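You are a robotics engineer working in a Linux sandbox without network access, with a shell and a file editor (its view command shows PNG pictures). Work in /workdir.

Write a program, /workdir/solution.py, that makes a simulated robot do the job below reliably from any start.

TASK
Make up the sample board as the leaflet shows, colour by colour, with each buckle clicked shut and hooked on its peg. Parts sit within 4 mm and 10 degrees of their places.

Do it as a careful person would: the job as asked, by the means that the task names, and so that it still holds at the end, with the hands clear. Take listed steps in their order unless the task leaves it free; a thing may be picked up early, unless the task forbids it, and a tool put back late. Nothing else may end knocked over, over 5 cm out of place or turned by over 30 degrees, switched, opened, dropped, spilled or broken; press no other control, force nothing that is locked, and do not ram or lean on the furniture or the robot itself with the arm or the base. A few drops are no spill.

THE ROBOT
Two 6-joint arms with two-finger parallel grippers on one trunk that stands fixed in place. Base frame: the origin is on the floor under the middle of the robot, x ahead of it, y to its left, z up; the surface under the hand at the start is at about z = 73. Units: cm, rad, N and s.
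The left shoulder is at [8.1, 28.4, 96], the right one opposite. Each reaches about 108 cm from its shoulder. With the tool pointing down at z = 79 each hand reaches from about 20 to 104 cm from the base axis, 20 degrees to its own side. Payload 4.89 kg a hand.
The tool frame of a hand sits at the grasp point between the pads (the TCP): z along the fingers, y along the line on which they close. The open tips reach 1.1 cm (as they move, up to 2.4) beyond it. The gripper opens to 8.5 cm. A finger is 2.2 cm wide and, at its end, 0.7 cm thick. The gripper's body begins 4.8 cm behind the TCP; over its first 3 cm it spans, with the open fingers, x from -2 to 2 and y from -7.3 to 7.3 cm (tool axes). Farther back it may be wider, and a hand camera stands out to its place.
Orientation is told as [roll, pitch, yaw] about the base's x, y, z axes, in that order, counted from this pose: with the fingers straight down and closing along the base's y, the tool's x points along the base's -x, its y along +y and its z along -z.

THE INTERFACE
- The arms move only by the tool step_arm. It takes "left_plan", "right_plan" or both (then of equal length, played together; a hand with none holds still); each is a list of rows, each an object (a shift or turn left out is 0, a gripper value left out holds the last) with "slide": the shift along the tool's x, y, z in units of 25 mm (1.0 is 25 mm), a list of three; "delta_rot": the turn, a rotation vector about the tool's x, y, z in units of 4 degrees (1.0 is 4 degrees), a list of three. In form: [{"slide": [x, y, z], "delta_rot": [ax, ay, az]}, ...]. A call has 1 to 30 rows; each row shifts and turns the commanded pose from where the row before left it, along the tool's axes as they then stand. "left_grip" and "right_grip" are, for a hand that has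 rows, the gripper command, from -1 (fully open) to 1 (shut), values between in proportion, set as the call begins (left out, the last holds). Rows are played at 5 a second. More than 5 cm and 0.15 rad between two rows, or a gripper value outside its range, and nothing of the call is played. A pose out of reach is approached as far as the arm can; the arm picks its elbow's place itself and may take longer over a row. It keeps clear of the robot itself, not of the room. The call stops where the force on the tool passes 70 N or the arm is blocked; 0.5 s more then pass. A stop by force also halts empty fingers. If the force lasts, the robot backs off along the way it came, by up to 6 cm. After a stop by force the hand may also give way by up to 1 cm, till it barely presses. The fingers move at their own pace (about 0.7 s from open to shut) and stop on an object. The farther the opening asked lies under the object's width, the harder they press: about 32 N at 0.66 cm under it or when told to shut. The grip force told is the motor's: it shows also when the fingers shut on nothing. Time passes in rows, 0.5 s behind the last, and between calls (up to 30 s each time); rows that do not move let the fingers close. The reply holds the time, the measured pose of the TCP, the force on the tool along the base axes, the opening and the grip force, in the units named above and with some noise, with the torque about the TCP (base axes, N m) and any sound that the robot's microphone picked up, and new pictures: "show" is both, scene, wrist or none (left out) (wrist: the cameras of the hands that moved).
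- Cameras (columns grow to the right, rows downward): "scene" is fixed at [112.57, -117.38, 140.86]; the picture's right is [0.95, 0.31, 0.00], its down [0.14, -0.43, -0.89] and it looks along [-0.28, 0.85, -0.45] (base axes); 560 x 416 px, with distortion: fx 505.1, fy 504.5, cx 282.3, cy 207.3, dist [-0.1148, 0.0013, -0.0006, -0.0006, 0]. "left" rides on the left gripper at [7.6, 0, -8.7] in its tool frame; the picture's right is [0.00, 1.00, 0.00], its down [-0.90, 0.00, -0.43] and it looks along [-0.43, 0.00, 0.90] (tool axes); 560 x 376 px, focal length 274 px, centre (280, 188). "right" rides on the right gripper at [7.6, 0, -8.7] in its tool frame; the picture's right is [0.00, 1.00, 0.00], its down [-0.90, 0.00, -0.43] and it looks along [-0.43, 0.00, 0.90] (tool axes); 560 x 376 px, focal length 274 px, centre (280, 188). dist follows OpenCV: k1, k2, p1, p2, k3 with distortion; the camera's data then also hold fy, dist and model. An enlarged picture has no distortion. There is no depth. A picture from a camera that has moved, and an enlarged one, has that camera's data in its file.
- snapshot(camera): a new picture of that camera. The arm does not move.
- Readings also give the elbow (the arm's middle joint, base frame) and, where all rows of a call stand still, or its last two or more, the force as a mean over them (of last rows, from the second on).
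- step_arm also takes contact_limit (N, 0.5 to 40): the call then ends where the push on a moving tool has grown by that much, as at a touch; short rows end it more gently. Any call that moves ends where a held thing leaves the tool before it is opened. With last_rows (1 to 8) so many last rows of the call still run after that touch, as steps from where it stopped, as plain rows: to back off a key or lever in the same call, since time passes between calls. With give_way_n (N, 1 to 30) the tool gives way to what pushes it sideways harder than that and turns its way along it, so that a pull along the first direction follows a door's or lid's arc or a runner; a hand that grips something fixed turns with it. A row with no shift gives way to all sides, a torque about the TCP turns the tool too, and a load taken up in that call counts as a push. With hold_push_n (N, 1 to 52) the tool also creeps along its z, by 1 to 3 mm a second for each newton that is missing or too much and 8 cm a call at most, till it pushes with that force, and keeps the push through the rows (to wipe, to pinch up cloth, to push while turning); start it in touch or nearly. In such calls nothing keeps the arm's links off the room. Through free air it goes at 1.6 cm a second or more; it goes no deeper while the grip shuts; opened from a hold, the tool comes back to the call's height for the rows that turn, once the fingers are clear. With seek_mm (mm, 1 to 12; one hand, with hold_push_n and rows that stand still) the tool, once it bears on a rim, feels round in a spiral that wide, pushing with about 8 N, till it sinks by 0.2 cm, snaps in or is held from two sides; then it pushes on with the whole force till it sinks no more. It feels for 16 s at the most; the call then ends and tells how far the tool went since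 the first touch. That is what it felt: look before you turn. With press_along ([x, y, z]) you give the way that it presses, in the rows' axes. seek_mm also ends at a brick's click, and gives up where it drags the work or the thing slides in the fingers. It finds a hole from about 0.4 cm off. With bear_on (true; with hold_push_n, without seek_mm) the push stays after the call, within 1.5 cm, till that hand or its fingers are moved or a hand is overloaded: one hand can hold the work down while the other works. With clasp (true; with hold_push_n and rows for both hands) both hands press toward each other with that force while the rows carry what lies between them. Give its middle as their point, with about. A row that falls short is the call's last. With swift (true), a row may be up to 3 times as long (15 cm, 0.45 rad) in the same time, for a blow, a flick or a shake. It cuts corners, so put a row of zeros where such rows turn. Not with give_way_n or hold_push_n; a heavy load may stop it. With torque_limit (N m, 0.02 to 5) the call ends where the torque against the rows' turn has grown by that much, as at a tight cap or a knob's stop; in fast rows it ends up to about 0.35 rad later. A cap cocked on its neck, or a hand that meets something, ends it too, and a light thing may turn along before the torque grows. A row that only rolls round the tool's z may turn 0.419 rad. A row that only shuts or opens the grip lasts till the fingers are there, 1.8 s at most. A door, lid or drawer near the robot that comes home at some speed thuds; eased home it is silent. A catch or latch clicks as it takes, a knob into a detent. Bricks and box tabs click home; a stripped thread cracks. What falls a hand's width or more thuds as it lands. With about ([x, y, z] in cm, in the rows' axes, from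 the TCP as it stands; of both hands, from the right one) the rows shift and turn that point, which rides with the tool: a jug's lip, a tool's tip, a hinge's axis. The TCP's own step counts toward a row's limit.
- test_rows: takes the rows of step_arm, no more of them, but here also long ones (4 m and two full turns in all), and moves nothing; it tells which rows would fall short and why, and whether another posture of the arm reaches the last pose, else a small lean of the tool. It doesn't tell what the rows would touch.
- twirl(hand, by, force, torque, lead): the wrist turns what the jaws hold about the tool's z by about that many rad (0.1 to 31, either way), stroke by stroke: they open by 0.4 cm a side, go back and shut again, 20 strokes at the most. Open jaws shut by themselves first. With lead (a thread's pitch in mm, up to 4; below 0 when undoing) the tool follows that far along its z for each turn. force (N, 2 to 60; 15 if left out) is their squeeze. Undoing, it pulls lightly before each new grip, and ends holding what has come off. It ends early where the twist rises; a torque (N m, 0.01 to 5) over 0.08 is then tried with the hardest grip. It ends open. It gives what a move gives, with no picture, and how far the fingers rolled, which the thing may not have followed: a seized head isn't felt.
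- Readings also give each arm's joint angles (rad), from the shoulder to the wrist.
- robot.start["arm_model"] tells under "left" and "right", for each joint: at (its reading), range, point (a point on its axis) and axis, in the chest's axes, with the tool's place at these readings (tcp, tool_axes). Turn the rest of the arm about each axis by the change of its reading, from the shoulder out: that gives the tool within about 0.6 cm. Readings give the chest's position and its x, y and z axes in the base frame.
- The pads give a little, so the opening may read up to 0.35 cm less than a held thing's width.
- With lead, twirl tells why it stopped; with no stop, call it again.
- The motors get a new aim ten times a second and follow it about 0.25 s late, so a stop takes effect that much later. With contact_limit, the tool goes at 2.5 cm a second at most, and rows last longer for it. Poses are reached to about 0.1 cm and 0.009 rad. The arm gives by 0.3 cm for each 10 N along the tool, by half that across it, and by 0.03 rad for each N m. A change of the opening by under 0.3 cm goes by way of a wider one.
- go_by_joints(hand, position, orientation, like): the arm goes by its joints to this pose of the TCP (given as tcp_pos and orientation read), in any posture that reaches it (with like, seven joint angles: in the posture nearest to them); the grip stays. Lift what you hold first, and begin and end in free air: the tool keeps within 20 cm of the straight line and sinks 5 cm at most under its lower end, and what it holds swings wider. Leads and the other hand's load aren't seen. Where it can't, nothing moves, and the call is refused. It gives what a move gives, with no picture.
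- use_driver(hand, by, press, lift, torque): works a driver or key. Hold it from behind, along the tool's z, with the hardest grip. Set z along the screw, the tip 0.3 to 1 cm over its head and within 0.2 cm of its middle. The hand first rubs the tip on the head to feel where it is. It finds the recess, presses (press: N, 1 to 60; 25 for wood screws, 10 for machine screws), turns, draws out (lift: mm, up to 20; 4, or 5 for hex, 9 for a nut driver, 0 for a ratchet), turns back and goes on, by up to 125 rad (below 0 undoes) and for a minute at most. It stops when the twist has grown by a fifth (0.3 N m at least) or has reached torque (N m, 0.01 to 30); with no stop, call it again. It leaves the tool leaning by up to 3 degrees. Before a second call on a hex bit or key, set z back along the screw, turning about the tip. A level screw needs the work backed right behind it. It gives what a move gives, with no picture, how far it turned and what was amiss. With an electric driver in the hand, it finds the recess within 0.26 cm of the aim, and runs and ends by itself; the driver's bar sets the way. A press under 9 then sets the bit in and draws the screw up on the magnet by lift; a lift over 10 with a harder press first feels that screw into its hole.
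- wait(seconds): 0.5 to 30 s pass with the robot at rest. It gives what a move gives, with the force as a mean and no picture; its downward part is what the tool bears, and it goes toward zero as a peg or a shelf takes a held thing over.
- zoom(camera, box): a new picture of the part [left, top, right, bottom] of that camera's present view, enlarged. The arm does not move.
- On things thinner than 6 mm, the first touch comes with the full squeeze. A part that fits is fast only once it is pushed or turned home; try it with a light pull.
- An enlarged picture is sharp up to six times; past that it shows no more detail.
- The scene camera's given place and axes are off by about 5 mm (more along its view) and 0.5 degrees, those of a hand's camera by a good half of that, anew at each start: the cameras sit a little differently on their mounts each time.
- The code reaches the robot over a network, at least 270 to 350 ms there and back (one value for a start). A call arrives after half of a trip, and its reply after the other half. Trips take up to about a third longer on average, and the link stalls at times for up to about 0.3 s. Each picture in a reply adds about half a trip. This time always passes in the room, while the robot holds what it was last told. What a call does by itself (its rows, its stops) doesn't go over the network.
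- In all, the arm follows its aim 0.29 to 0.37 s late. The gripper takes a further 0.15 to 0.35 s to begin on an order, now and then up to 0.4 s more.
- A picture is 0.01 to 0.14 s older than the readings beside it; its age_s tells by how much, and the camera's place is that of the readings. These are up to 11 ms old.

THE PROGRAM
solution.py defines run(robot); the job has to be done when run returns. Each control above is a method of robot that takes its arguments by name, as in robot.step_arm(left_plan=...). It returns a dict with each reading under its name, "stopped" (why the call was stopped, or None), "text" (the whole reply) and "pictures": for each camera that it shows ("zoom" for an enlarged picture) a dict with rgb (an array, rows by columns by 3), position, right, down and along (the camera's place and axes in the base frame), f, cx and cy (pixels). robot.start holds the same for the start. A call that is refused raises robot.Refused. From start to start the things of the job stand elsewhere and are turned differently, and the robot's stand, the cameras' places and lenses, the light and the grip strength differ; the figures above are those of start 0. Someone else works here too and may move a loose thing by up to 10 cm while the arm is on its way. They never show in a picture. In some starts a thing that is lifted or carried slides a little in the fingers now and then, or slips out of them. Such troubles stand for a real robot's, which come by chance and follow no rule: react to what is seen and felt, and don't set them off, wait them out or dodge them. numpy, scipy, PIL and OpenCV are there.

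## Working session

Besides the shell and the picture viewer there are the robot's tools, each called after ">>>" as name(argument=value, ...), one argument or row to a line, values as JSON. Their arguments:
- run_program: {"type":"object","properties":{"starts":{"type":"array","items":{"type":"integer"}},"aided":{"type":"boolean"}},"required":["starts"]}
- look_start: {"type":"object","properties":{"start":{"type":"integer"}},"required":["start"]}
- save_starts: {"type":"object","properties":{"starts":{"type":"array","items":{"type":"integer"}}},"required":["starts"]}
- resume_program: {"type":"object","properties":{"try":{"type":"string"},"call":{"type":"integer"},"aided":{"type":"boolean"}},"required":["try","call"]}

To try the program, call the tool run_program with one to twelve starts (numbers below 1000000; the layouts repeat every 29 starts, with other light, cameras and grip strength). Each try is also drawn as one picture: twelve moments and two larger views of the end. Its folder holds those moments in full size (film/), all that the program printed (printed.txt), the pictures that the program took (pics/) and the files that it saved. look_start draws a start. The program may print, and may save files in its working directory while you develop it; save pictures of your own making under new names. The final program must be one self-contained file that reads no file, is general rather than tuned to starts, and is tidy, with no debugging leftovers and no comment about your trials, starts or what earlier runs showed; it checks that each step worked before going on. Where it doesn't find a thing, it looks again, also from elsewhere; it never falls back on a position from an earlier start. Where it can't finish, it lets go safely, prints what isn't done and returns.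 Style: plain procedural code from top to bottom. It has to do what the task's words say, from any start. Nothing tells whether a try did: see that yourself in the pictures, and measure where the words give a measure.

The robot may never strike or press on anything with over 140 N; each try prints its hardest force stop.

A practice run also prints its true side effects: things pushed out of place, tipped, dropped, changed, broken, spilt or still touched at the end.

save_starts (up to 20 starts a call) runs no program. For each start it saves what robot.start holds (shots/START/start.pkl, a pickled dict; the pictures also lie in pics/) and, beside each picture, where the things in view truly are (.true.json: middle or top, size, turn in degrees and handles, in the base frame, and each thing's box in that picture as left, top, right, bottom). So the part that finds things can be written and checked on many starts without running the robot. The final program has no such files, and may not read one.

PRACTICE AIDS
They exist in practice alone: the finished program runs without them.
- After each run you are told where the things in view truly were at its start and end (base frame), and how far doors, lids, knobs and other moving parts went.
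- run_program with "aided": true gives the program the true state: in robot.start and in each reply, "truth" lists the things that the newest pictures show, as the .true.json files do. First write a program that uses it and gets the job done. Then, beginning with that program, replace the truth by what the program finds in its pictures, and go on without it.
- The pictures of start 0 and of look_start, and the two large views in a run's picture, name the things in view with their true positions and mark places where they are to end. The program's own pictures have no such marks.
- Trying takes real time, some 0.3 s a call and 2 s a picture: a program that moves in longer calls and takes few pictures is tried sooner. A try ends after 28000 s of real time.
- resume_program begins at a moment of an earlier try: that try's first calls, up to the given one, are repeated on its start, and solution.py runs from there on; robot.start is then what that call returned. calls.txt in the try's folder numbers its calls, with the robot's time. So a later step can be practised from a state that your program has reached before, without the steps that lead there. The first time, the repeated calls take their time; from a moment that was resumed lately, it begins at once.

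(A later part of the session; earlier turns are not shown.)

```bash
cd /workdir; cat src/30_vision.py src/33_board.py src/36_parts.py
```

```text
# ---------------------------------------------------------------- pictures

CAMERA = shift(7.6, 0, -8.7) @ turn(-Y * 0.4458) @ turn(Z * np.pi / 2)
FOCAL, PICTURE = 273.5, np.array([560, 376])


def camera_at(world, hand, tool):
    """The geometry of a hand camera's whole view from a tool pose."""
    return {'pose': nudged(tool @ CAMERA, world['mounts'][hand]), 'f': FOCAL, 'centre': PICTURE / 2}


def make_view(world, hand, picture):
    """A hand camera's picture with the camera's pose and a mask of the fingers."""
    tool = tool_pose(world, hand)
    view = {**camera_at(world, hand, tool), 'hand': hand, 'tool': tool, 'f': picture['f'],
            'centre': np.array([picture['cx'], picture['cy']]) - 0.5,
            'rgb': cv2.GaussianBlur(np.asarray(picture['rgb'], np.float32), (0, 0), 0.8)}
    fingers = silhouette(view, finger_pieces(opening_of(world, hand)), tool)
    view['hidden'] = grown(fingers, view['f'] * (0.012 if world['mounts'][hand].any() else 0.05) + 2)
    return view


def project(view, points):
    local = (np.asarray(points) - view['pose'][:3, 3]) @ view['pose'][:3, :3]
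    return local[..., :2] / np.maximum(local[..., 2:], 0.5) * view['f'] + view['centre']


def on_level(view, pixel, height):
    """The point at that height which a pixel shows."""
    ray = view['pose'][:3, :3] @ np.append((np.asarray(pixel) - view['centre']) / view['f'], 1)
    return view['pose'][:3, 3] + ray * (height - view['pose'][2, 3]) / min(ray[2], -1e-3)


def pixels_per_cm(view, point):
    return view['f'] / max((point - view['pose'][:3, 3]) @ view['pose'][:3, 2], 1)


def take_view(world, hand, points=None):
    """A new picture, enlarged round the given points where there are any."""
    step_arm(world, hand, [{}])
    if points is None:
        return make_view(world, hand, world['robot'].snapshot(camera=hand)['pictures'][hand])
    pixels = np.clip(project(camera_at(world, hand, tool_pose(world, hand)), points), 0, PICTURE)
    size = PICTURE * np.clip((np.ptp(pixels, axis=0) / PICTURE).max() * 1.05, 1 / 6, 1)
    corner = np.clip((pixels.min(0) + pixels.max(0) - size) / 2, 0, PICTURE - size)
    reply = world['robot'].zoom(camera=hand, box=np.concatenate([corner, corner + size]).round().tolist())
    return make_view(world, hand, reply['pictures']['zoom'])


def around(point, radius):
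    """Points round a point: on a level ring, and a little above and below."""
    return point + lathe([(radius, 0), (0, min(radius, 4)), (0, -min(radius, 2))])


def grown(mask, margin):
    return cv2.dilate(mask, np.ones((2 * int(margin) + 1,) * 2, np.uint8))


def sample(image, pixels, outside=0):
    return ndimage.map_coordinates(image, [pixels[..., 1], pixels[..., 0]], order=1, cval=outside, output=float)


def channel(view, colour):
    """An image that is high where the picture shows this colour."""
    if colour not in view:
        red, green, blue = np.moveaxis(view['rgb'], 2, 0)
        if colour == 'black':
            view[colour] = -0.5 * np.log(view['rgb'].max(2) + 12)
        elif colour == 'white':
            view[colour] = view['rgb'].min(2) / 255
        else:
            high, low = {'red': (red, np.maximum(green, blue)), 'yellow': (np.minimum(red, green), blue),
                         'green': (green, red), 'blue': (blue, red)}[colour]
            view[colour] = (high - low) / (high + low + 16)
    return view[colour]


def colour_within(view, mask, hidden):
    """The colour that stands out inside a mask; dark greys count as black."""
    inside = (mask > 0) & (hidden == 0)
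    if inside.sum() < 10:
        return None
    images = {colour: channel(view, colour) for colour in ('red', 'yellow', 'green', 'blue')}
    excess = {colour: np.percentile(image[inside], 62) - np.clip(np.median(image[::4, ::4]), -0.1, 0.1)
              for colour, image in images.items()}
    strongest = max(excess, key=excess.get)
    return strongest if excess[strongest] > 0.17 else 'black' if np.median(view['rgb'][inside]) < 115 else 'white'


def silhouette(view, pieces, pose):
    mask = np.zeros(view['rgb'].shape[:2], np.uint8)
    for piece in pieces:
        pixels = np.clip(project(view, apply(pose, piece)), -2e4, 2e4)
        cv2.fillConvexPoly(mask, cv2.convexHull(np.round(pixels * 16).astype(np.int32)), 1, shift=4)
    return mask


def outline(view, pieces, pose):
    """Points (in the shape's frame) on the outline that the view shows, with outward normals in the picture."""
    starts, ends = [], []
    for piece in pieces:
        hull = cv2.convexHull(project(view, apply(pose, piece)).astype(np.float32), returnPoints=False)[:, 0]
        starts.append(piece[hull])
        ends.append(piece[np.roll(hull, -1)])
    starts, ends = np.vstack(starts), np.vstack(ends)
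    runs = project(view, apply(pose, ends)) - project(view, apply(pose, starts))
    lengths = np.linalg.norm(runs, axis=1)
    spacing = min(0.15 * pixels_per_cm(view, pose[:3, 3]), 5)
    counts = np.clip(np.ceil(lengths / spacing - 0.3), 0, 200).astype(int)
    edge = np.repeat(np.arange(len(counts)), counts)
    along = (np.arange(len(edge)) - np.repeat(np.cumsum(counts) - counts, counts) + 0.5) / counts[edge]
    points = starts[edge] + (ends - starts)[edge] * along[:, None]
    normals = runs[edge, ::-1] * [1, -1] / lengths[edge, None]
    mask, pixels = silhouette(view, pieces, pose), project(view, apply(pose, points))
    free = sample(mask, pixels + normals * 2.2) + sample(mask, pixels + normals * 3.5) < 0.2
    return points[free], normals[free]


def profiles(image, pixels, normals, reach):
    """The image along each normal, from reach pixels inside to as far outside."""
    spots = pixels[:, None] + normals[:, None] * np.arange(-reach, reach + 1)[:, None]
    side = normals[:, None, ::-1] * [1, -1]
    return sum(sample(image, spots + side * k, np.nan) for k in (-1, 0, 1)) / 3


def falling(image):
    """An edge measure: how steeply the image falls."""
    def measure(pixels, normals, reach):
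        profile = profiles(image, pixels, normals, reach + 1)
        return (profile[:, :-2] - profile[:, 2:]) / 0.025
    return measure


def contrast(view, image=None):
    """An edge measure: the picture's own contrast, favoured where the given image falls."""
    def measure(pixels, normals, reach):
        rgb = np.dstack([profiles(view['rgb'][..., k], pixels, normals, reach + 1) for k in range(3)])
        brightness = rgb.sum(2).mean(1, keepdims=True)
        change = 75 * np.linalg.norm(rgb[:, :-2] - rgb[:, 2:], axis=2) / (brightness + 90)
        if image is None:
            return change
        profile = profiles(image, pixels, normals, reach + 3)
        return change * np.clip((profile[:, :-6] - profile[:, 6:]) / 0.1, 0.1, 1)
    return measure


def find_edges(measure, pixels, normals, reach):
    """Along each normal, where within reach the measure peaks, and whether that is a distinct edge."""
    steps, strength = np.arange(-reach, reach + 1), np.nan_to_num(measure(pixels, normals, reach + 1))
    best = np.argmax(strength[:, 1:-1] * np.exp(-0.5 * (steps / reach) ** 2), axis=1)
    before, peak, after = (strength[np.arange(len(best)), best + k] for k in range(3))
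    fine = np.clip((before - after) / np.minimum(before - 2 * peak + after, -1e-9) / 2, -1, 1)
    return steps[best] + fine, peak >= np.maximum(1, np.maximum(before, after))


def match(view, measure, pieces, pose, reach, hidden, wanted=lambda x, y, z: np.isfinite(x)):
    """Pairs points on a shape's outline with edges in the picture, up to reach (cm) away."""
    points, normals = outline(view, pieces, pose)
    points, normals = points[wanted(*points.T)], normals[wanted(*points.T)]
    pixels, scale = project(view, apply(pose, points)), pixels_per_cm(view, pose[:3, 3])
    seen = sample(hidden, pixels, 1) < 0.1
    offsets, found = find_edges(measure, pixels[seen], normals[seen], int(max(2, reach * scale)))
    noise = 0.015 + 0.5 / scale
    return {'view': view, 'points': points[seen], 'normals': normals[seen], 'scale': scale, 'noise': noise,
            'edges': pixels[seen] + normals[seen] * offsets[:, None], 'found': found,
            'spread': max(noise, reach / 3), 'unseen': np.sum(~seen)}


def misfit(pairs, pose):
    """How far (cm) each model point lies from its edge."""
    pixels = project(pairs['view'], apply(pose, pairs['points']))
    return ((pixels - pairs['edges']) * pairs['normals']).sum(1) / pairs['scale']


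def robust_step(matches, residuals, prior, slack):
    """One Gauss-Newton step. residuals(step) lists the misfits; prior is how far the unknowns have strayed."""
    errors = np.concatenate(residuals(np.zeros(len(slack))))
    slopes = np.column_stack([(np.concatenate(residuals(unit * 1e-4)) - errors) / 1e-4 for unit in np.eye(len(slack))])
    found = np.concatenate([pairs['found'] for pairs in matches])
    spread = np.concatenate([np.full(len(pairs['found']), pairs['spread']) for pairs in matches])
    step = np.zeros(len(slack))
    for _ in range(4):
        weights = found / (spread ** 2 + (errors + slopes @ step) ** 2) / 6
        step = -np.linalg.solve(slopes.T @ (slopes * weights[:, None]) + np.diag(slack ** -2.0),
                                slopes.T @ (errors * weights) + prior / slack ** 2)
    return step


def fit(matcher, guess, slack, reaches, frame=None, least_seen=0.6):
    """Moves a pose till its model lies on the edges. slack tells how freely it shifts and turns in the frame's
    axes (level ones by default). Returns the pose and the share of its edges that agree."""
    frame = shift(*guess[:3, 3]) if frame is None else frame
    strayed, slack, offset = np.zeros(6), np.array(slack, float), inv(frame) @ guess
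    for reach in reaches:
        matches = matcher(nudged(frame, strayed) @ offset, reach)
        if sum(len(pairs['found']) for pairs in matches) < 12:
            return guess, 0.0
        strayed += robust_step(matches, lambda step: [misfit(pairs, nudged(frame, strayed + step) @ offset)
                                                      for pairs in matches], strayed, slack)
    pose = nudged(frame, strayed) @ offset
    agree = np.concatenate([pairs['found'] & (abs(misfit(pairs, pose)) < 0.035 + 2 * pairs['noise'])
                            for pairs in matches])
    whole = len(agree) + sum(pairs['unseen'] for pairs in matches)
    return pose, agree.sum() / max(len(agree), 25, least_seen * whole)


def best_of(fits):
    return max(fits, key=lambda entry: entry[1], default=(None, 0))


# ---------------------------------------------------------------- finding the board and the leaflet

FLAT = (3, 3, 1e-3, 1e-4, 1e-4, 0.5)
COARSE, FINE = (0.9, 0.6, 0.4, 0.25, 0.15, 0.1), (0.35, 0.2, 0.12, 0.1)
PATCHES = [block(x - 2.28, x + 2.28, PATCH_Y - 0.71, PATCH_Y + 0.71, 0, 0) for x in COLUMN.values()]
RIMS, BORES = ([lathe([(radius, 0.87)], x, CUP_Y) for x in COLUMN.values()] for radius in (1.34, 1.075))


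def cover(world, view, subject=None):
    """A mask of the fingers, the other parts and the sign's rest; but not of what lies behind a tall subject."""
    mask, eye = np.zeros_like(view['hidden']), view['pose'][:3, 3]
    held = {held[0]: tool_pose(world, hand) @ held[1] for hand, held in world['held'].items() if held}
    poses = {**world['parts'], **held}
    depths = {part: np.linalg.norm(middle(part, pose) - eye) for part, pose in poses.items()}
    limit = depths[subject] if subject in poses and subject[1] in TALL and upright(poses[subject]) else np.inf
    for part, pose in poses.items():
        if part != subject and depths[part] < limit:
            mask |= silhouette(view, SHAPES[part[1]], pose)
    if 'rest' in world and subject != SIGN:
        mask |= silhouette(view, [REST], world['rest'])
    return view['hidden'] | grown(mask, view['f'] * 0.006 + 2)


def board_matches(view, pose, reach, hidden):
    """Edge pairs for the colour patches and, once close, the rims of the cups."""
    white = channel(view, 'white')
    groups = [(-white, PATCHES)] + [(white, RIMS), (-white, BORES)] * (reach < 0.4)
    return [match(view, falling(image), pieces, pose, reach, hidden) for image, pieces in groups]


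def fit_board(world, view, guess, reaches=COARSE, slack=FLAT, least_seen=0.1):
    """The board's pose near the guess, and how well it agrees with the picture (0 to 1)."""
    hidden = cover(world, view)
    pose, score = fit(lambda pose, reach: board_matches(view, pose, reach, hidden),
                      guess, slack, reaches, None, least_seen)
    wrong = sum(colour_within(view, silhouette(view, [piece], pose), hidden) not in (colour, 'white', None)
                for colour, piece in zip(COLOURS, PATCHES))
    return pose, score * (wrong < 2)


def blobs(view, colour, height):
    """Places (at that height) and areas (cm2) of the spots of one colour."""
    image = channel(view, colour)
    if colour == 'black':
        small = np.where(view['hidden'], 0, image)[::8, ::8]
        ground = ndimage.percentile_filter(small, 20, size=max(5, int(view['f'] / 32)))
        masks = [image - cv2.resize(ground, image.shape[::-1]) > level for level in (0.5, 0.3, 0.14)]
    else:
        masks = [image - np.median(image) > level for level in (0.26, 0.13)]
    found = []
    for mask in masks:
        _, _, stats, centres = cv2.connectedComponentsWithStats((mask & (view['hidden'] == 0)).astype(np.uint8))
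        for stat, centre in zip(stats[1:], centres[1:]):
            point = on_level(view, centre, height)
            area = stat[cv2.CC_STAT_AREA] / pixels_per_cm(view, point) ** 2
            if stat[cv2.CC_STAT_AREA] > 8 and 0.8 < area < 110 and np.linalg.norm(point - view['pose'][:3, 3]) < 110:
                if all(np.linalg.norm(point - known) > 1 for known, _ in found):
                    found.append((point, area))
    return found


def spot_board(world, view):
    """The board's pose from its row of colour patches, or None."""
    height, white = TABLE + BOARD_HEIGHT, channel(view, 'white')
    spots = {colour: [point for point, area in blobs(view, colour, height) if area < 11] for colour in COLOURS[:3]}
    best, best_score = None, 0.55
    for first, second in itertools.combinations(COLOURS[:3], 2):
        for a, b in itertools.product(spots[first], spots[second]):
            if abs(np.linalg.norm(b - a) - (COLUMN[second] - COLUMN[first])) > 1:
                continue
            guess = standing(*a, np.arctan2(*(b - a)[1::-1])) @ shift(-COLUMN[first], -PATCH_Y)
            inside, beside = (project(view, apply(guess, [(x + dx, PATCH_Y, 0) for x in COLUMN.values()]))
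                              for dx in (0, 3.2))
            if np.sum(sample(white, beside) > 1.5 * sample(white, inside, 1)) >= 3:
                pose, score = fit_board(world, view, guess, COARSE[:3])
                if score > best_score:
                    best, best_score = pose, score
    return best


def fit_leaflet(world, view, guess):
    """The pose of the leaflet's foot near the guess, and how well the leaflet's lower half agrees with the picture."""
    hidden = view['hidden'] | grown(silhouette(view, [SLAB], world['board']), 1)
    light, sheet = np.log(channel(view, 'white') + 0.03), apply(turn(-X * LEAFLET_LEAN), LEAFLET)

    def edges(pose, reach, side=lambda x, z: True):
        return match(view, falling(light), [sheet], pose, reach, hidden, lambda x, y, z: side(x, z) & (z < 13))

    pose = fit(lambda pose, reach: [edges(pose, reach)],
               guess, (3, 1, 1e-3, 1e-4, 1e-4, 0.03), (2.5, 1.8, 1.2, 0.8, 0.5))[0]
    shares = []
    for side in (lambda x, z: z < 0.1, lambda x, z: x < -20.9, lambda x, z: x > 20.9):
        pairs = edges(pose, 0.6, side)
        pixels = project(view, apply(pose, pairs['points']))
        inner, outer = (sample(light, pixels + pairs['normals'] * step) for step in (-3, 3))
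        shares.append(np.sum((inner > outer + 0.15) & (abs(misfit(pairs, pose)) < 0.4)) / max(len(pixels), 50))
    return pose, (shares[0] + max(shares[1:]) + min(shares[1:]) / 2) / 2.5


def spot_leaflet(world, view):
    """The likeliest pose of the leaflet's foot, a long edge on the table with white paper beyond it, and its score."""
    centre = world['board'][:3, 3] * [1, 1, 0] + Z * TABLE
    hidden = view['hidden'] | silhouette(view, [SLAB], world['board'])
    light = np.where(hidden, np.nan, np.log(channel(view, 'white') + 0.03))
    grid = np.stack(np.meshgrid(np.arange(-40, 40.5, 0.5), np.arange(8, 36, 0.5), 0), -1)[:, :, 0]
    frames, scores = [standing(*centre, yaw) for yaw in np.radians(np.arange(0, 360, 1.5))], []
    for frame in frames:
        ground = sample(light, project(view, apply(frame, grid)), np.nan)
        scores.append(np.clip(np.nan_to_num(ground[3:] - ground[:-3]) / 0.3, -1, 1))
    scores = ndimage.uniform_filter(np.array(scores), (1, 2, 84), mode='constant')
    peaks = np.argwhere((scores == ndimage.maximum_filter(scores, (5, 7, 21))) & (scores > 0.25))
    fits = [fit_leaflet(world, view, frames[index] @ shift(*grid[row + 1, column]))
            for index, row, column in sorted(peaks.tolist(), key=lambda peak: -scores[tuple(peak)])[:12]]
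    return best_of(fits)


def calibrate(world, hand, views):
    """Fits a camera's mount and the board's pose to views from several sides. Returns the typical misfit."""
    slack = np.array(FLAT + (0.3, 0.3, 0.4, 0.006, 0.006, 0.006))
    guess, values = world['board'], np.zeros(12)

    def adopt(values):
        world['board'], world['mounts'][hand] = nudged(guess, values[:6]), values[6:]
        for view in views:
            view['pose'] = camera_at(world, hand, view['tool'])['pose']
        return world['board']

    def residuals(step):
        pose = adopt(values + step)
        return [misfit(pairs, pose) for pairs in matches]

    for reach in (1.5, 1.2, 0.9, 0.6, 0.4, 0.25, 0.15, 0.1, 0.1):
        matches = [pairs for view in views for pairs in board_matches(view, adopt(values), reach, view['hidden'])]
        values = values + robust_step(matches, residuals, values, slack)
    errors = residuals(0)
    return max(np.median(abs(error)) for error in errors[::3] if len(error) > 20)


# ---------------------------------------------------------------- finding the parts

def top_faces(kind):
    return [piece[piece[:, 2] == piece[:, 2].max()] for piece in SHAPES[kind]]


def part_matches(view, part, pose, reach):
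    """Edge pairs for a part's outline and top face. A black part may shine as light as the table."""
    colour, kind = part
    image = channel(view, colour)
    if part == SIGN:
        image = np.clip(image - np.median(image[::4, ::4]), 0, 0.24)
    edge_on = part == SIGN and upright(pose) and abs(apply(inv(pose), view['pose'][:3, 3])[1]) < 1.2
    pieces = top_faces(kind) if edge_on else SHAPES[kind]
    if colour != 'black' and reach > 0.3:
        groups = [(falling(image), pieces)]
    else:
        groups = [(contrast(view, None if colour == 'black' else image), pieces)]
        groups += [(contrast(view), top_faces(kind))] * (kind not in TALL)

    def bare(x, y, z):
        """Leaves out the foot of a part that stands in a cup, in the slot or in the rest."""
        if kind not in TALL or not upright(pose) or pose[2, 3] < TABLE + 0.3:
            return np.isfinite(z)
        return (z > 1.15) | (abs(x) > 4.4) & (pose[2, 3] < TABLE + 0.9)

    return [match(view, measure, pieces, pose, reach, view['hidden'], bare) for measure, pieces in groups]


def fit_part(view, part, guess, slack=FLAT, reaches=FINE, frame=None, expected=False):
    """A part's pose near the guess, and how well it agrees with the picture (0 to 1).
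    More of it may be hidden where it is expected."""
    least_seen = 0.28 if expected else 0.6
    if part[1] == 'toggle' and upright(guess) and frame is None:
        slack = (*slack[:5], 1e-4)
    if part == SIGN and frame is None:
        reaches = (0.6, 0.5) + reaches
    pose, score = fit(functools.partial(part_matches, view, part), guess, slack, reaches, frame, least_seen)
    inside = silhouette(view, SHAPES[part[1]], pose)
    return pose, score * (colour_within(view, inside, view['hidden']) == part[0])


def end_for_end(kind, pose):
    """The pose of a lying toggle or sign with its top where its foot was."""
    return pose @ shift(z=TALL[kind]) @ turn(Y * np.pi)


def both_ways(part, pose):
    """The pose, and back to front where the part looks much the same so."""
    if part[1] == 'socket':
        return [pose] + [pose @ turn(Z * np.pi) @ shift(y=y) for y in (0, 1.1)]
    return [pose] + [end_for_end('toggle', pose)] * int(part[1] == 'toggle' and not upright(pose))


def fit_either_way(view, part, guess, expected=False):
    return best_of(fit_part(view, part, start, FLAT, COARSE[1:], None, expected) for start in both_ways(part, guess))


def fit_askew(views, part, guess):
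    """Fits a part to views from several sides. It may lie higher than guessed, or tilted,
    which is believed where it fits clearly better."""
    def matcher(pose, reach):
        return [pairs for view in views for pairs in part_matches(view, part, pose, reach)]

    toward, fits = views[0]['pose'][:3, 3] - middle(part, guess), []
    slack = (1, 1, 1, 0.2, 0.2, 1e-4 if part[1] == 'toggle' else 0.2)
    for start in both_ways(part, guess):
        fits.append(fit(matcher, start, FLAT, COARSE[1:], None, 0.28))
        for height in (-0.8, 0, 0.8, 1.6, 2.4):
            lifted = shift(*toward * height / toward[2]) @ start
            pose, score = fit(matcher, lifted, slack, COARSE, lifted @ shift(*middle(part, np.eye(4))), 0.28)
            if apply(pose, np.vstack(SHAPES[part[1]]))[:, 2].min() > TABLE - 0.3:
                fits.append((pose, score - 0.06))
    pose, score = best_of(fits)
    colours = [colour_within(view, silhouette(view, SHAPES[part[1]], pose), view['hidden']) for view in views]
    return pose, score * (part[0] in colours)


def right_way_up(view, pose):
    """The pose of a lying sign, turned so that its longer line of text is the upper one."""
    ends = np.array(list(itertools.product(np.r_[-5:-3.9:0.1, 4:5.1:0.1], [0.2], np.arange(3.4, 5.2, 0.1))))
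    return max((pose, end_for_end('sign', pose)),
               key=lambda way: sample(channel(view, 'white'), project(view, apply(way, ends))).std())


def cutout(view, point, radius, scale=10):
    """A small view round a point, with so many pixels per cm."""
    zoom, size = scale / pixels_per_cm(view, point), int(2 * radius * scale)
    offset = size / 2 - project(view, point) * zoom
    warp = np.column_stack([np.eye(2) * zoom, offset])
    rgb = cv2.GaussianBlur(view['rgb'], (0, 0), 0.4 / zoom) if zoom < 0.6 else view['rgb']
    return {'pose': view['pose'], 'f': view['f'] * zoom, 'centre': view['centre'] * zoom + offset,
            'rgb': cv2.warpAffine(rgb, warp, (size, size), borderMode=cv2.BORDER_REPLICATE),
            'hidden': cv2.warpAffine(view['hidden'], warp, (size, size), flags=cv2.INTER_NEAREST, borderValue=1)}


def edge_field(image, floor):
    """The direction of the image's edges as a two-channel field, the same for a rise as for a fall."""
    dx, dy = (cv2.Sobel(image.astype(np.float32), -1, a, b, scale=1 / 8) for a, b in ((1, 0), (0, 1)))
    field = np.dstack([dx * dx - dy * dy, 2 * dx * dy]) / (dx * dx + dy * dy + floor ** 2)[..., None]
    return cv2.GaussianBlur(field, (0, 0), 1.2)


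def search(view, part, guesses, centre, radius):
    """Slides each guessed pose over the picture, up to radius (cm) from the centre; the best fitting come first."""
    colour, kind = part
    extent = np.linalg.norm(np.ptp(np.vstack(SHAPES[kind]), axis=0)) / 2 + 0.4
    window, stamp = cutout(view, centre, extent + radius), cutout(view, centre, extent)
    field = edge_field(channel(window, colour), 0.012) * (grown(window['hidden'], 1) == 0)[..., None]
    shapes = [SHAPES[kind]] + [top_faces(kind)] * (colour == 'black' and kind != 'toggle')
    found = []
    for guess in guesses:
        guess = shift(*(centre - middle(part, guess))[:2]) @ guess
        drawn = sum(silhouette(stamp, pieces, guess) for pieces in shapes).astype(np.float32)
        pattern = edge_field(cv2.GaussianBlur(drawn, (0, 0), 0.7), 0.1)
        _, score, _, spot = cv2.minMaxLoc(cv2.matchTemplate(field, pattern, cv2.TM_CCORR) / ((pattern ** 2).sum() + 1))
        seen = middle(part, guess)
        found.append((score, shift(*on_level(window, project(stamp, seen) + spot, seen[2]) - seen) @ guess))
    return [pose for _, pose in sorted(found, key=lambda entry: -entry[0])]


def tipped(kind):
    """The pose of a toggle or sign that has fallen forward."""
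    return shift(z=WIDTH[kind] / 2) @ turn(X * np.pi / 2)


def resting_poses(kind, height, fallen):
    """The ways in which a part can stand on a level, or lie on it once fallen."""
    count = 24 if kind == 'sign' else 1 if kind == 'toggle' and not fallen else 48
    attitude = tipped(kind) if fallen else np.eye(4)
    return [standing(0, 0, height, yaw) @ attitude for yaw in np.arange(count) * np.pi / 24]


def sightings(view, part, height, fallen=False):
    """Scores and poses of everything in the view that looks like the part on that level."""
    guesses = resting_poses(part[1], height, fallen)
    least = 0 if part[0] == 'black' else {'socket': 6, 'clip': 5, 'toggle': 1, 'sign': 3}[part[1]]
    return [fit_part(view, part, guess)[::-1]
            for point, area in blobs(view, part[0], middle(part, guesses[0])[2]) if area > least
            for guess in search(view, part, guesses, point, 3)[:2]]


def find_hole(view, pose):
    """The bearing of a standing toggle's cross hole, and how distinctly its rim shows (0 to 1)."""
    toward = view['pose'][:3, 3] - pose[:3, 3]
    bearings = np.arctan2(toward[1], toward[0]) + np.radians(np.arange(-60, 61))
    light, ring = np.log(view['rgb'].sum(2) + 20), np.arange(24) * np.pi / 12

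    def circle(radius):
        angles = bearings[:, None] + radius * np.cos(ring) / 0.95
        heights = np.broadcast_to(HOLE_HEIGHT + radius * np.sin(ring), angles.shape)
        rim = pose[:3, 3] + np.dstack([0.95 * np.cos(angles), 0.95 * np.sin(angles), heights])
        return sample(light, project(view, rim))

    darker = (circle(0.41) - circle(0.25)) / 0.3
    depth = np.clip(np.maximum(darker, -darker / 2), 0, 1).mean(1)
    peak = (depth > depth.max() - 0.15) & (abs(bearings - bearings[depth.argmax()]) < 0.25)
    return bearings[peak].mean(), depth.max() * (not peak[0] and not peak[-1])
```

```bash
cd /workdir; cat src/40_plan.py
```

```text
# ---------------------------------------------------------------- choosing grasps

HOVER = 4.5
LANE = 3.75
STAND_OFF = 7.0


def grasp_at(point, heading, lean, lowest, width, cost=0.0, skew=0.0):
    """A way to hold a part. The pads' middle line passes through the point, the camera lies opposite the
    heading and the pads' lower corner is at the given height. With skew, the closing pads turn the part."""
    back = (point[2] - lowest - 1.1 * abs(np.sin(lean))) / np.cos(lean) - tip_length(width)
    tool, approach = (standing(*point, heading + extra) @ turn(-Y * lean) @ DOWN @ shift(z=back) for extra in (0, skew))
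    return {'tool': tool, 'approach': approach, 'width': width, 'spare': round(4 * abs(np.tan(skew)), 1),
            'cost': cost + 0.8 * abs(lean) + 4 * abs(skew)}


def bite(way, axis, faces):
    """The area (cm2) with which a pad surely bears on a buckle part's faces, given as spans along an axis."""
    pad = np.mgrid[-1.05:1.1:0.1, 0:1, -2.95:0:0.1].reshape(3, -1).T + Z * tip_length(way['width'])
    points, slip = apply(way['tool'], pad), 0.1 + way['spare'] / 2
    along = points[points[:, 2] < 1.3, axis] + [[-slip], [slip]]
    return 0.01 * sum(((low < along) & (along < high)).sum(1) for low, high in faces).min()


def buckle_grasps(kind, seating):
    """Ways to hold a socket or clip by its sides and, just to move it, also end to end or with skew."""
    sides, ends = {'socket': ((4.6, np.arange(-2.3, 2.6, 0.6), ((-2.47, -1.61), (0.47, 2.47))),
                              (5.0, np.arange(-1.4, 1.5, 0.7), ((-2.1, 2.1),))),
                   'clip': ((4.6, (-1.7,), ((-2.96, -0.32),)), (6.0, (-0.7, 0, 0.7), ((-0.45, 0.45),)))}[kind]
    leans = np.radians(np.arange(-55, 56, 5))
    skews, lows = ((0,), (0.25,)) if seating else (np.radians((0, -8, 8, -16, 16)), (0.25, 0.7))
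    for axis, (width, spots, faces) in [(1, sides)] + [(0, ends)] * (not seating):
        for spot, heading, lean, skew, low in itertools.product(spots, (0, np.pi), leans, skews, lows):
            way = grasp_at(np.eye(3)[axis] * spot + 0.9 * Z, heading + axis * np.pi / 2, lean, low, width,
                           low - 0.25 + 0.3 * (axis == 0) + abs(spot) / 20, skew)
            area = bite(way, axis, faces)
            if area > 0.4:
                yield {**way, 'cost': way['cost'] + 0.6 * max(0, 1.6 - area)}


@functools.lru_cache(None)
def grasps(kind, seating):
    """Ways to hold a part, the best first: those that can seat it, or all that can move it."""
    if kind == 'toggle':
        ways = [grasp_at((0, 0, 2.3), heading, lean, 1.5 - 0.6 * abs(np.sin(lean)), WIDTH[kind])
                for heading in np.radians(np.arange(0, 360, 15)) for lean in np.radians(np.arange(-50, 51, 10))]
    elif kind == 'sign':
        ways = [grasp_at((x, 0, 5), heading, lean, 3.3, WIDTH[kind], abs(x) / 8)
                for heading in (0, np.pi) for lean in np.radians(np.arange(-65, 66, 5)) for x in (0, -2, 2, -4, 4)]
    else:
        ways = buckle_grasps(kind, seating)
    return sorted(ways, key=lambda way: way['cost'])


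@functools.lru_cache(None)
def fallen_grasps(kind):
    """Ways to hold a lying toggle or sign. Best for a toggle are those with which the hand can stand it up."""
    leans = np.radians(np.arange(-45, 46, 15))
    if kind == 'sign':
        ways = [grasp_at((x, -3, 0.3), heading, lean, 0.12, 6.0, abs(abs(x) - 3) / 4 + abs(lean))
                for heading in (0, np.pi) for lean in leans for x in (3, -3, 4.5, -4.5, 0)]
    else:
        ways = [grasp_at((0, -1.5, 0.95), side * np.pi / 2, side * np.radians(lean), 0.22, 1.9)
                for side, steep in ((-1, (45, 50, 55, 60)), (1, (30, 35, 40, 45))) for lean in steep]
        ways += [grasp_at((0, y, 0.95), heading, lean, 0.4, 1.9, 5, skew) for heading in (-np.pi / 2, np.pi / 2)
                 for lean in leans for y in (-1.5, -0.3, -2.9) for skew in (0, -0.3, 0.3)]
        ways += [grasp_at((0, -1.7, 0.95), heading, lean, 0.55, 3.4, 5) for heading in (0, np.pi) for lean in leans]
    return [{**way, **{key: inv(tipped(kind)) @ way[key] for key in ('tool', 'approach')}} for way in ways]


def effort(world, hand, tool, opening, boxes, floor):
    """How awkward it is to work at a tool pose, coming from above; inf where it can't be done."""
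    points = hand_points(round(opening, 1))
    clear, state = room(world, hand, tool, points, boxes)
    if clear < 0.15 or apply(tool, points)[:, 2].min() < floor + 0.1:
        return np.inf
    if any(room(world, hand, raised(tool, height), points, boxes)[0] < 0.15 for height in (1.5, HOVER)):
        return np.inf
    return 1.5 * max(0, 0.9 - clear) + 2 * max(0, 0.6 - state['bend']) + 2 * max(0, abs(state['roll']) - 2.6)


def on_board(world, point):
    x, y, z = apply(inv(world['board']), point)
    return abs(x) < 15 and abs(y) < 8.8 and z > -0.4


def seated(world, part):
    """Whether a part has been seen to sit right in its place; a clip must have clicked too."""
    if part not in world['parts'] or part in world['unsure'] or part[1] == 'clip' and part[0] not in world['shut']:
        return False
    error = inv(world['board'] @ seat(part)) @ world['parts'][part]
    if part[1] in TALL and error[0, 0] < 0:
        error = error @ turn(Z * np.pi)
    offset = middle(part, error) - middle(part, np.eye(4))
    return np.linalg.norm(offset) < 0.37 and gap(error, np.eye(4))[1] < np.radians(5 if part[1] == 'toggle' else 7.5)


def engaged(world, part):
    """For a clip that lies in its socket, how far it is ahead of its place (below 0: short of it); else None."""
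    error = inv(world['board'] @ seat(part)) @ world['parts'][part]
    x, y, z = error[:3, 3]
    inside = abs(x) < 0.8 and -3.3 < y < 0.7 and abs(z) < 0.4 and abs(yaw_of(error)) < 0.3
    return y if part[1] == 'clip' and inside else None


def pick_effort(world, hand, part, pose, way):
    """The effort of picking a part up from a pose, and how far to open the fingers for it."""
    aboard = on_board(world, pose[:3, 3])
    boxes, floor = obstacles(world, (part, 'slab') if aboard else (part,)), TABLE + BOARD_HEIGHT * aboard
    for extra, penalty in ((1.5, 0), (0.9, 0.5)):
        opening = way['width'] + way['spare'] + extra
        cost = effort(world, hand, pose @ way['approach'], opening, boxes, floor)
        if cost < np.inf:
            return cost + penalty, opening
    return np.inf, None


def seat_effort(world, hand, part, tool_on_part):
    """The effort of seating a part that is held so, and its seat (of two, where it may face either way)."""
    colour, kind = part
    boxes, floor = obstacles(world, (part, 'slab')), TABLE + BOARD_HEIGHT
    options = []
    for place in [seat(part)] + [seat(part) @ turn(Z * np.pi)] * (kind in TALL):
        stops = (0, -LANE) if kind == 'clip' else (0,)
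        options.append((max(effort(world, hand, world['board'] @ place @ shift(y=y) @ tool_on_part,
                                   WIDTH[kind] + 0.9, boxes, floor) for y in stops), place))
    return min(options, key=lambda option: option[0])


def direct_plan(world, part, pose, seatable=None):
    """The best way to take the part from the pose straight to its seat, or None."""
    best = {'cost': np.inf}
    if not upright(pose):
        return None
    for way, hand in seatable or itertools.product(grasps(part[1], True), world['hands']):
        if way['cost'] >= best['cost']:
            break
        if posture(world['arms'][hand], pose @ way['approach']):
            cost, opening = pick_effort(world, hand, part, pose, way)
            cost += way['cost'] + 0.1 * (hand != world['active'])
            if cost < best['cost']:
                cost += seat_effort(world, hand, part, way['tool'])[0]
            if cost < best['cost']:
                best = {'cost': cost, 'part': part, 'hand': hand, 'way': way, 'opening': opening}
    return best if best['cost'] < np.inf else None


def table_points(world, spacing):
    """A grid of points on the table, among the places where things stood."""
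    known = np.array(world['ground'])
    (left, near), (right, far) = known.min(0), known.max(0)
    grid = np.mgrid[left:right:spacing, near:far:spacing].reshape(2, -1).T
    return [np.array([x, y, TABLE]) for x, y in grid[Delaunay(known).find_simplex(grid) >= 0]]


def reach_to(world, hand, point):
    return np.linalg.norm((point - world['arms'][hand]['base'])[:2])


def bearing_to(world, hand, point):
    return np.arctan2(*(point - world['arms'][hand]['base'])[1::-1])


def free_spots(world, hand, part):
    """Free places on the table, the roomiest and handiest first."""
    boxes = np.array(obstacles(world, (part,)))
    spots = [(distance((point + 0.6 * Z)[None], boxes, 8), point) for point in table_points(world, 2)]
    spots.sort(key=lambda spot: abs(reach_to(world, hand, spot[1]) - 70) / 12 - spot[0])
    return [point for clear, point in spots if clear > 4.5]


def spot_for(world, hand, part, tool_on_part, width, wanted=lambda spot: True):
    """A free pose on the table, upright if that can be, in which a part held so can be put down
    and which is wanted; or None."""
    boxes, points = np.array(obstacles(world, (part,))), np.vstack(SHAPES[part[1]])
    attitudes = [np.eye(4)] + ([tipped(part[1])] if part[1] in TALL else [])
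    for attitude, point in itertools.product(attitudes, free_spots(world, hand, part)[:80]):
        poses = [standing(*point, yaw) @ attitude for yaw in np.radians(np.arange(0, 360, 20))]
        costs = [effort(world, hand, pose @ tool_on_part, width + 1.5, boxes, TABLE) for pose in poses]
        for index in np.argsort(costs):
            if costs[index] < 1.5 and distance(apply(poses[index], points), boxes) > 1.5 and wanted(poses[index]):
                return poses[index]
    return None


def picks(world, part, pose):
    """The ways in which a hand can take the part up from the pose, the easiest first."""
    plans = []
    fallen = part[1] in TALL and not upright(pose)
    for way, hand in itertools.product(fallen_grasps(part[1]) if fallen else grasps(part[1], False), world['hands']):
        if posture(world['arms'][hand], pose @ way['approach']):
            cost, opening = pick_effort(world, hand, part, pose, way)
            if cost < np.inf:
                plans.append({'cost': cost + way['cost'], 'part': part, 'hand': hand, 'way': way, 'opening': opening})
    return sorted(plans, key=lambda plan: plan['cost'])


def seating_ways(world, part):
    """The pairs of grasp and hand with which the part can be seated."""
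    return [(way, hand) for way, hand in itertools.product(grasps(part[1], True), world['hands'])
            if seat_effort(world, hand, part, way['tool'])[0] < np.inf]


def staged_plan(world, part, wanted=None):
    """A way to bring the part to a free place from which it can be seated or stood up (or which is wanted), or None."""
    seatable = [] if wanted else seating_ways(world, part)

    def handier(spot):
        if upright(spot):
            return seatable and direct_plan(world, part, spot, seatable[:40]) is not None
        return any(plan['cost'] < 2 for plan in picks(world, part, spot))

    for pick in picks(world, part, world['parts'][part])[:4]:
        spot = spot_for(world, pick['hand'], part, pick['way']['tool'], pick['way']['width'], wanted or handier)
        if spot is not None:
            return {**pick, 'spot': spot}
    return None


def meeting_place(world, holds):
    """A pose of the sign above the table in which both hands can hold it so, clear of each other, or None."""
    boxes, points = np.array(obstacles(world, (SIGN,))), hand_points(8.0)
    spots = sorted(table_points(world, 6), key=lambda point: max(reach_to(world, hand, point) for hand in HANDS))
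    tilt = np.arctan2(*-sum(tool[1:3, 2] for tool in holds.values()))
    for height, point, yaw in itertools.product((9, 16), spots[:12], np.radians(np.arange(0, 360, 20))):
        pose = standing(*point + Z * height, yaw) @ turn(X * tilt)
        found = [room(world, hand, pose @ tool @ shift(z=back), points, boxes)
                 for back in (0, -STAND_OFF) for hand, tool in holds.items()]
        if all(clear > 2 and 0.6 < state['bend'] < 2.15 for clear, state in found):
            joints = [state['joints'] for _, state in found[:2]]
            if np.linalg.norm(joints[0][:, None] - joints[1], axis=2).min() > 24:
                return pose
    return None


def passing(world, giver, first):
    """For a sign held with the first grasp: where the hands can meet, and the other hand's grasp,
    which can seat the sign if any can; or None."""
    taker, points = other(giver), np.vstack([hand_points(3.0), hand_points(8.0)])[::5]
    ways = [way for way, hand in seating_ways(world, SIGN) if hand == taker] or grasps('sign', True)
    apart = (way['tool'] for way in ways if first[:3, 2] @ way['tool'][:3, 2] < 0.6
             and np.linalg.norm(apply(first, points)[:, None] - apply(way['tool'], points), axis=2).min() > 4.5)
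    for second in itertools.islice(apart, 8):
        meeting = meeting_place(world, {giver: first, taker: second})
        if meeting is not None:
            return meeting, second
    return None


def passing_plan(world, part):
    """A way to take the sign such that the other hand can take it over, or None."""
    plans = picks(world, part, world['parts'][part])
    return next((plan for plan in plans[:6] + plans[6::6] if passing(world, plan['hand'], plan['way']['tool'])), None)


def clearing_plan(world, part):
    """A way to move the nearest loose neighbour that can be moved away from the part, or None."""
    place = world['parts'][part][:3, 3]
    loose = [near for near, pose in world['parts'].items()
             if near not in (part, SIGN) and not on_board(world, pose[:3, 3])]
    for near in sorted(loose, key=lambda near: np.linalg.norm(world['parts'][near][:3, 3] - place)):
        if np.linalg.norm(world['parts'][near][:3, 3] - place) < 13:
            plan = staged_plan(world, near, lambda spot: np.linalg.norm(spot[:3, 3] - place) > 15)
            if plan:
                return plan
    return None


def nearing_plan(world, part):
    """A way to bring the part well nearer, where it can be gripped in more ways, or None."""
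    def reach(pose):
        return min(reach_to(world, hand, pose[:3, 3]) for hand in world['hands'])

    return staged_plan(world, part, lambda spot: reach(spot) < reach(world['parts'][part]) - 15)


def choose(world, todo):
    """The next move for one of these parts: straight to its seat, else to a better place, else clearing round it."""
    plans = [plan for plan in (direct_plan(world, part, world['parts'][part]) for part in todo) if plan]
    if plans:
        return min(plans, key=lambda plan: plan['cost'])
    planners = [passing_plan] * (todo == [SIGN]) + [staged_plan, clearing_plan, nearing_plan]
    for planner, part in itertools.product(planners, todo):
        plan = planner(world, part)
        if plan:
            return plan
    return None


def easiest(world, ways, boxes):
    """Of grasps given in the board's frame, the easiest with its hand."""
    options = [(effort(world, hand, world['board'] @ way['tool'], min(way['width'] + 1.5, 8.5), boxes,
                       TABLE + BOARD_HEIGHT) + way['cost'] + 0.5 * (hand != world['active']), hand, way['tool'])
               for way, hand in itertools.product(ways, world['hands'])]
    cost, hand, tool = min(options, key=lambda option: option[0])
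    if cost == np.inf:
        raise NoWay('no hand can get a grip there on the board')
    return hand, tool


def pinch_plan(world, colour, y):
    """The hand and tool pose for squeezing a buckle end to end about that y, with the tips above the cup behind it."""
    ways = [grasp_at((COLUMN[colour], y, 1.1), heading, lean, 1.02, 8.5, 2 * abs(lean))
            for heading in (0, np.pi) for lean in np.radians(np.arange(-40, 41, 5))]
    return easiest(world, ways, obstacles(world, ((colour, 'socket'), (colour, 'clip'), 'slab')))


def peg_plan(world):
    """The hand and tool pose for holding the empty board by a peg."""
    ways = [grasp_at((x, PEG_Y + y, 0.9), heading, lean, 0.25, PEG_WIDTH, abs(x) / 5 + abs(y))
            for x in COLUMN.values() for y in (0, -0.7, 0.7) for heading in (-np.pi / 2, np.pi / 2)
            for lean in np.radians(np.arange(-40, 41, 10))]
    firm = [way for way in ways if bite(way, 1, [(PEG_Y - 0.25, PEG_Y + 0.25)]) > 0.35]
    return easiest(world, firm, obstacles(world, ('slab',)))


def slot_in_reach(world, move):
    """Whether the sign could be seated after that move of the board, even if the work pushes it a little away."""
    trial = {**world, 'board': shift(*move) @ shift(x=1) @ world['board']}
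    return any(seat_effort(trial, hand, SIGN, way['tool'])[0] < np.inf
               for way, hand in itertools.product(grasps('sign', True), world['hands']))


def drawing_move(world):
    """A short move of the board, clear of the parts, that brings the slot into reach; None if none is called for."""
    if slot_in_reach(world, np.zeros(3)):
        return None
    rim = np.vstack([np.linspace(a, b, 30) for a, b in itertools.combinations(SLAB[::2] + 0.6 * Z, 2)])
    for length, hand, swing in itertools.product((2.5, 3.5, 1.5), world['hands'], (0, -0.5, 0.5)):
        move = turn(Z * (bearing_to(world, hand, world['board'][:3, 3]) + swing))[:3, 0] * -length
        clear = distance(apply(world['board'], rim) + move, obstacles({'parts': world['parts']}))
        if clear > 0.7 and slot_in_reach(world, move):
            return move
    return None
```

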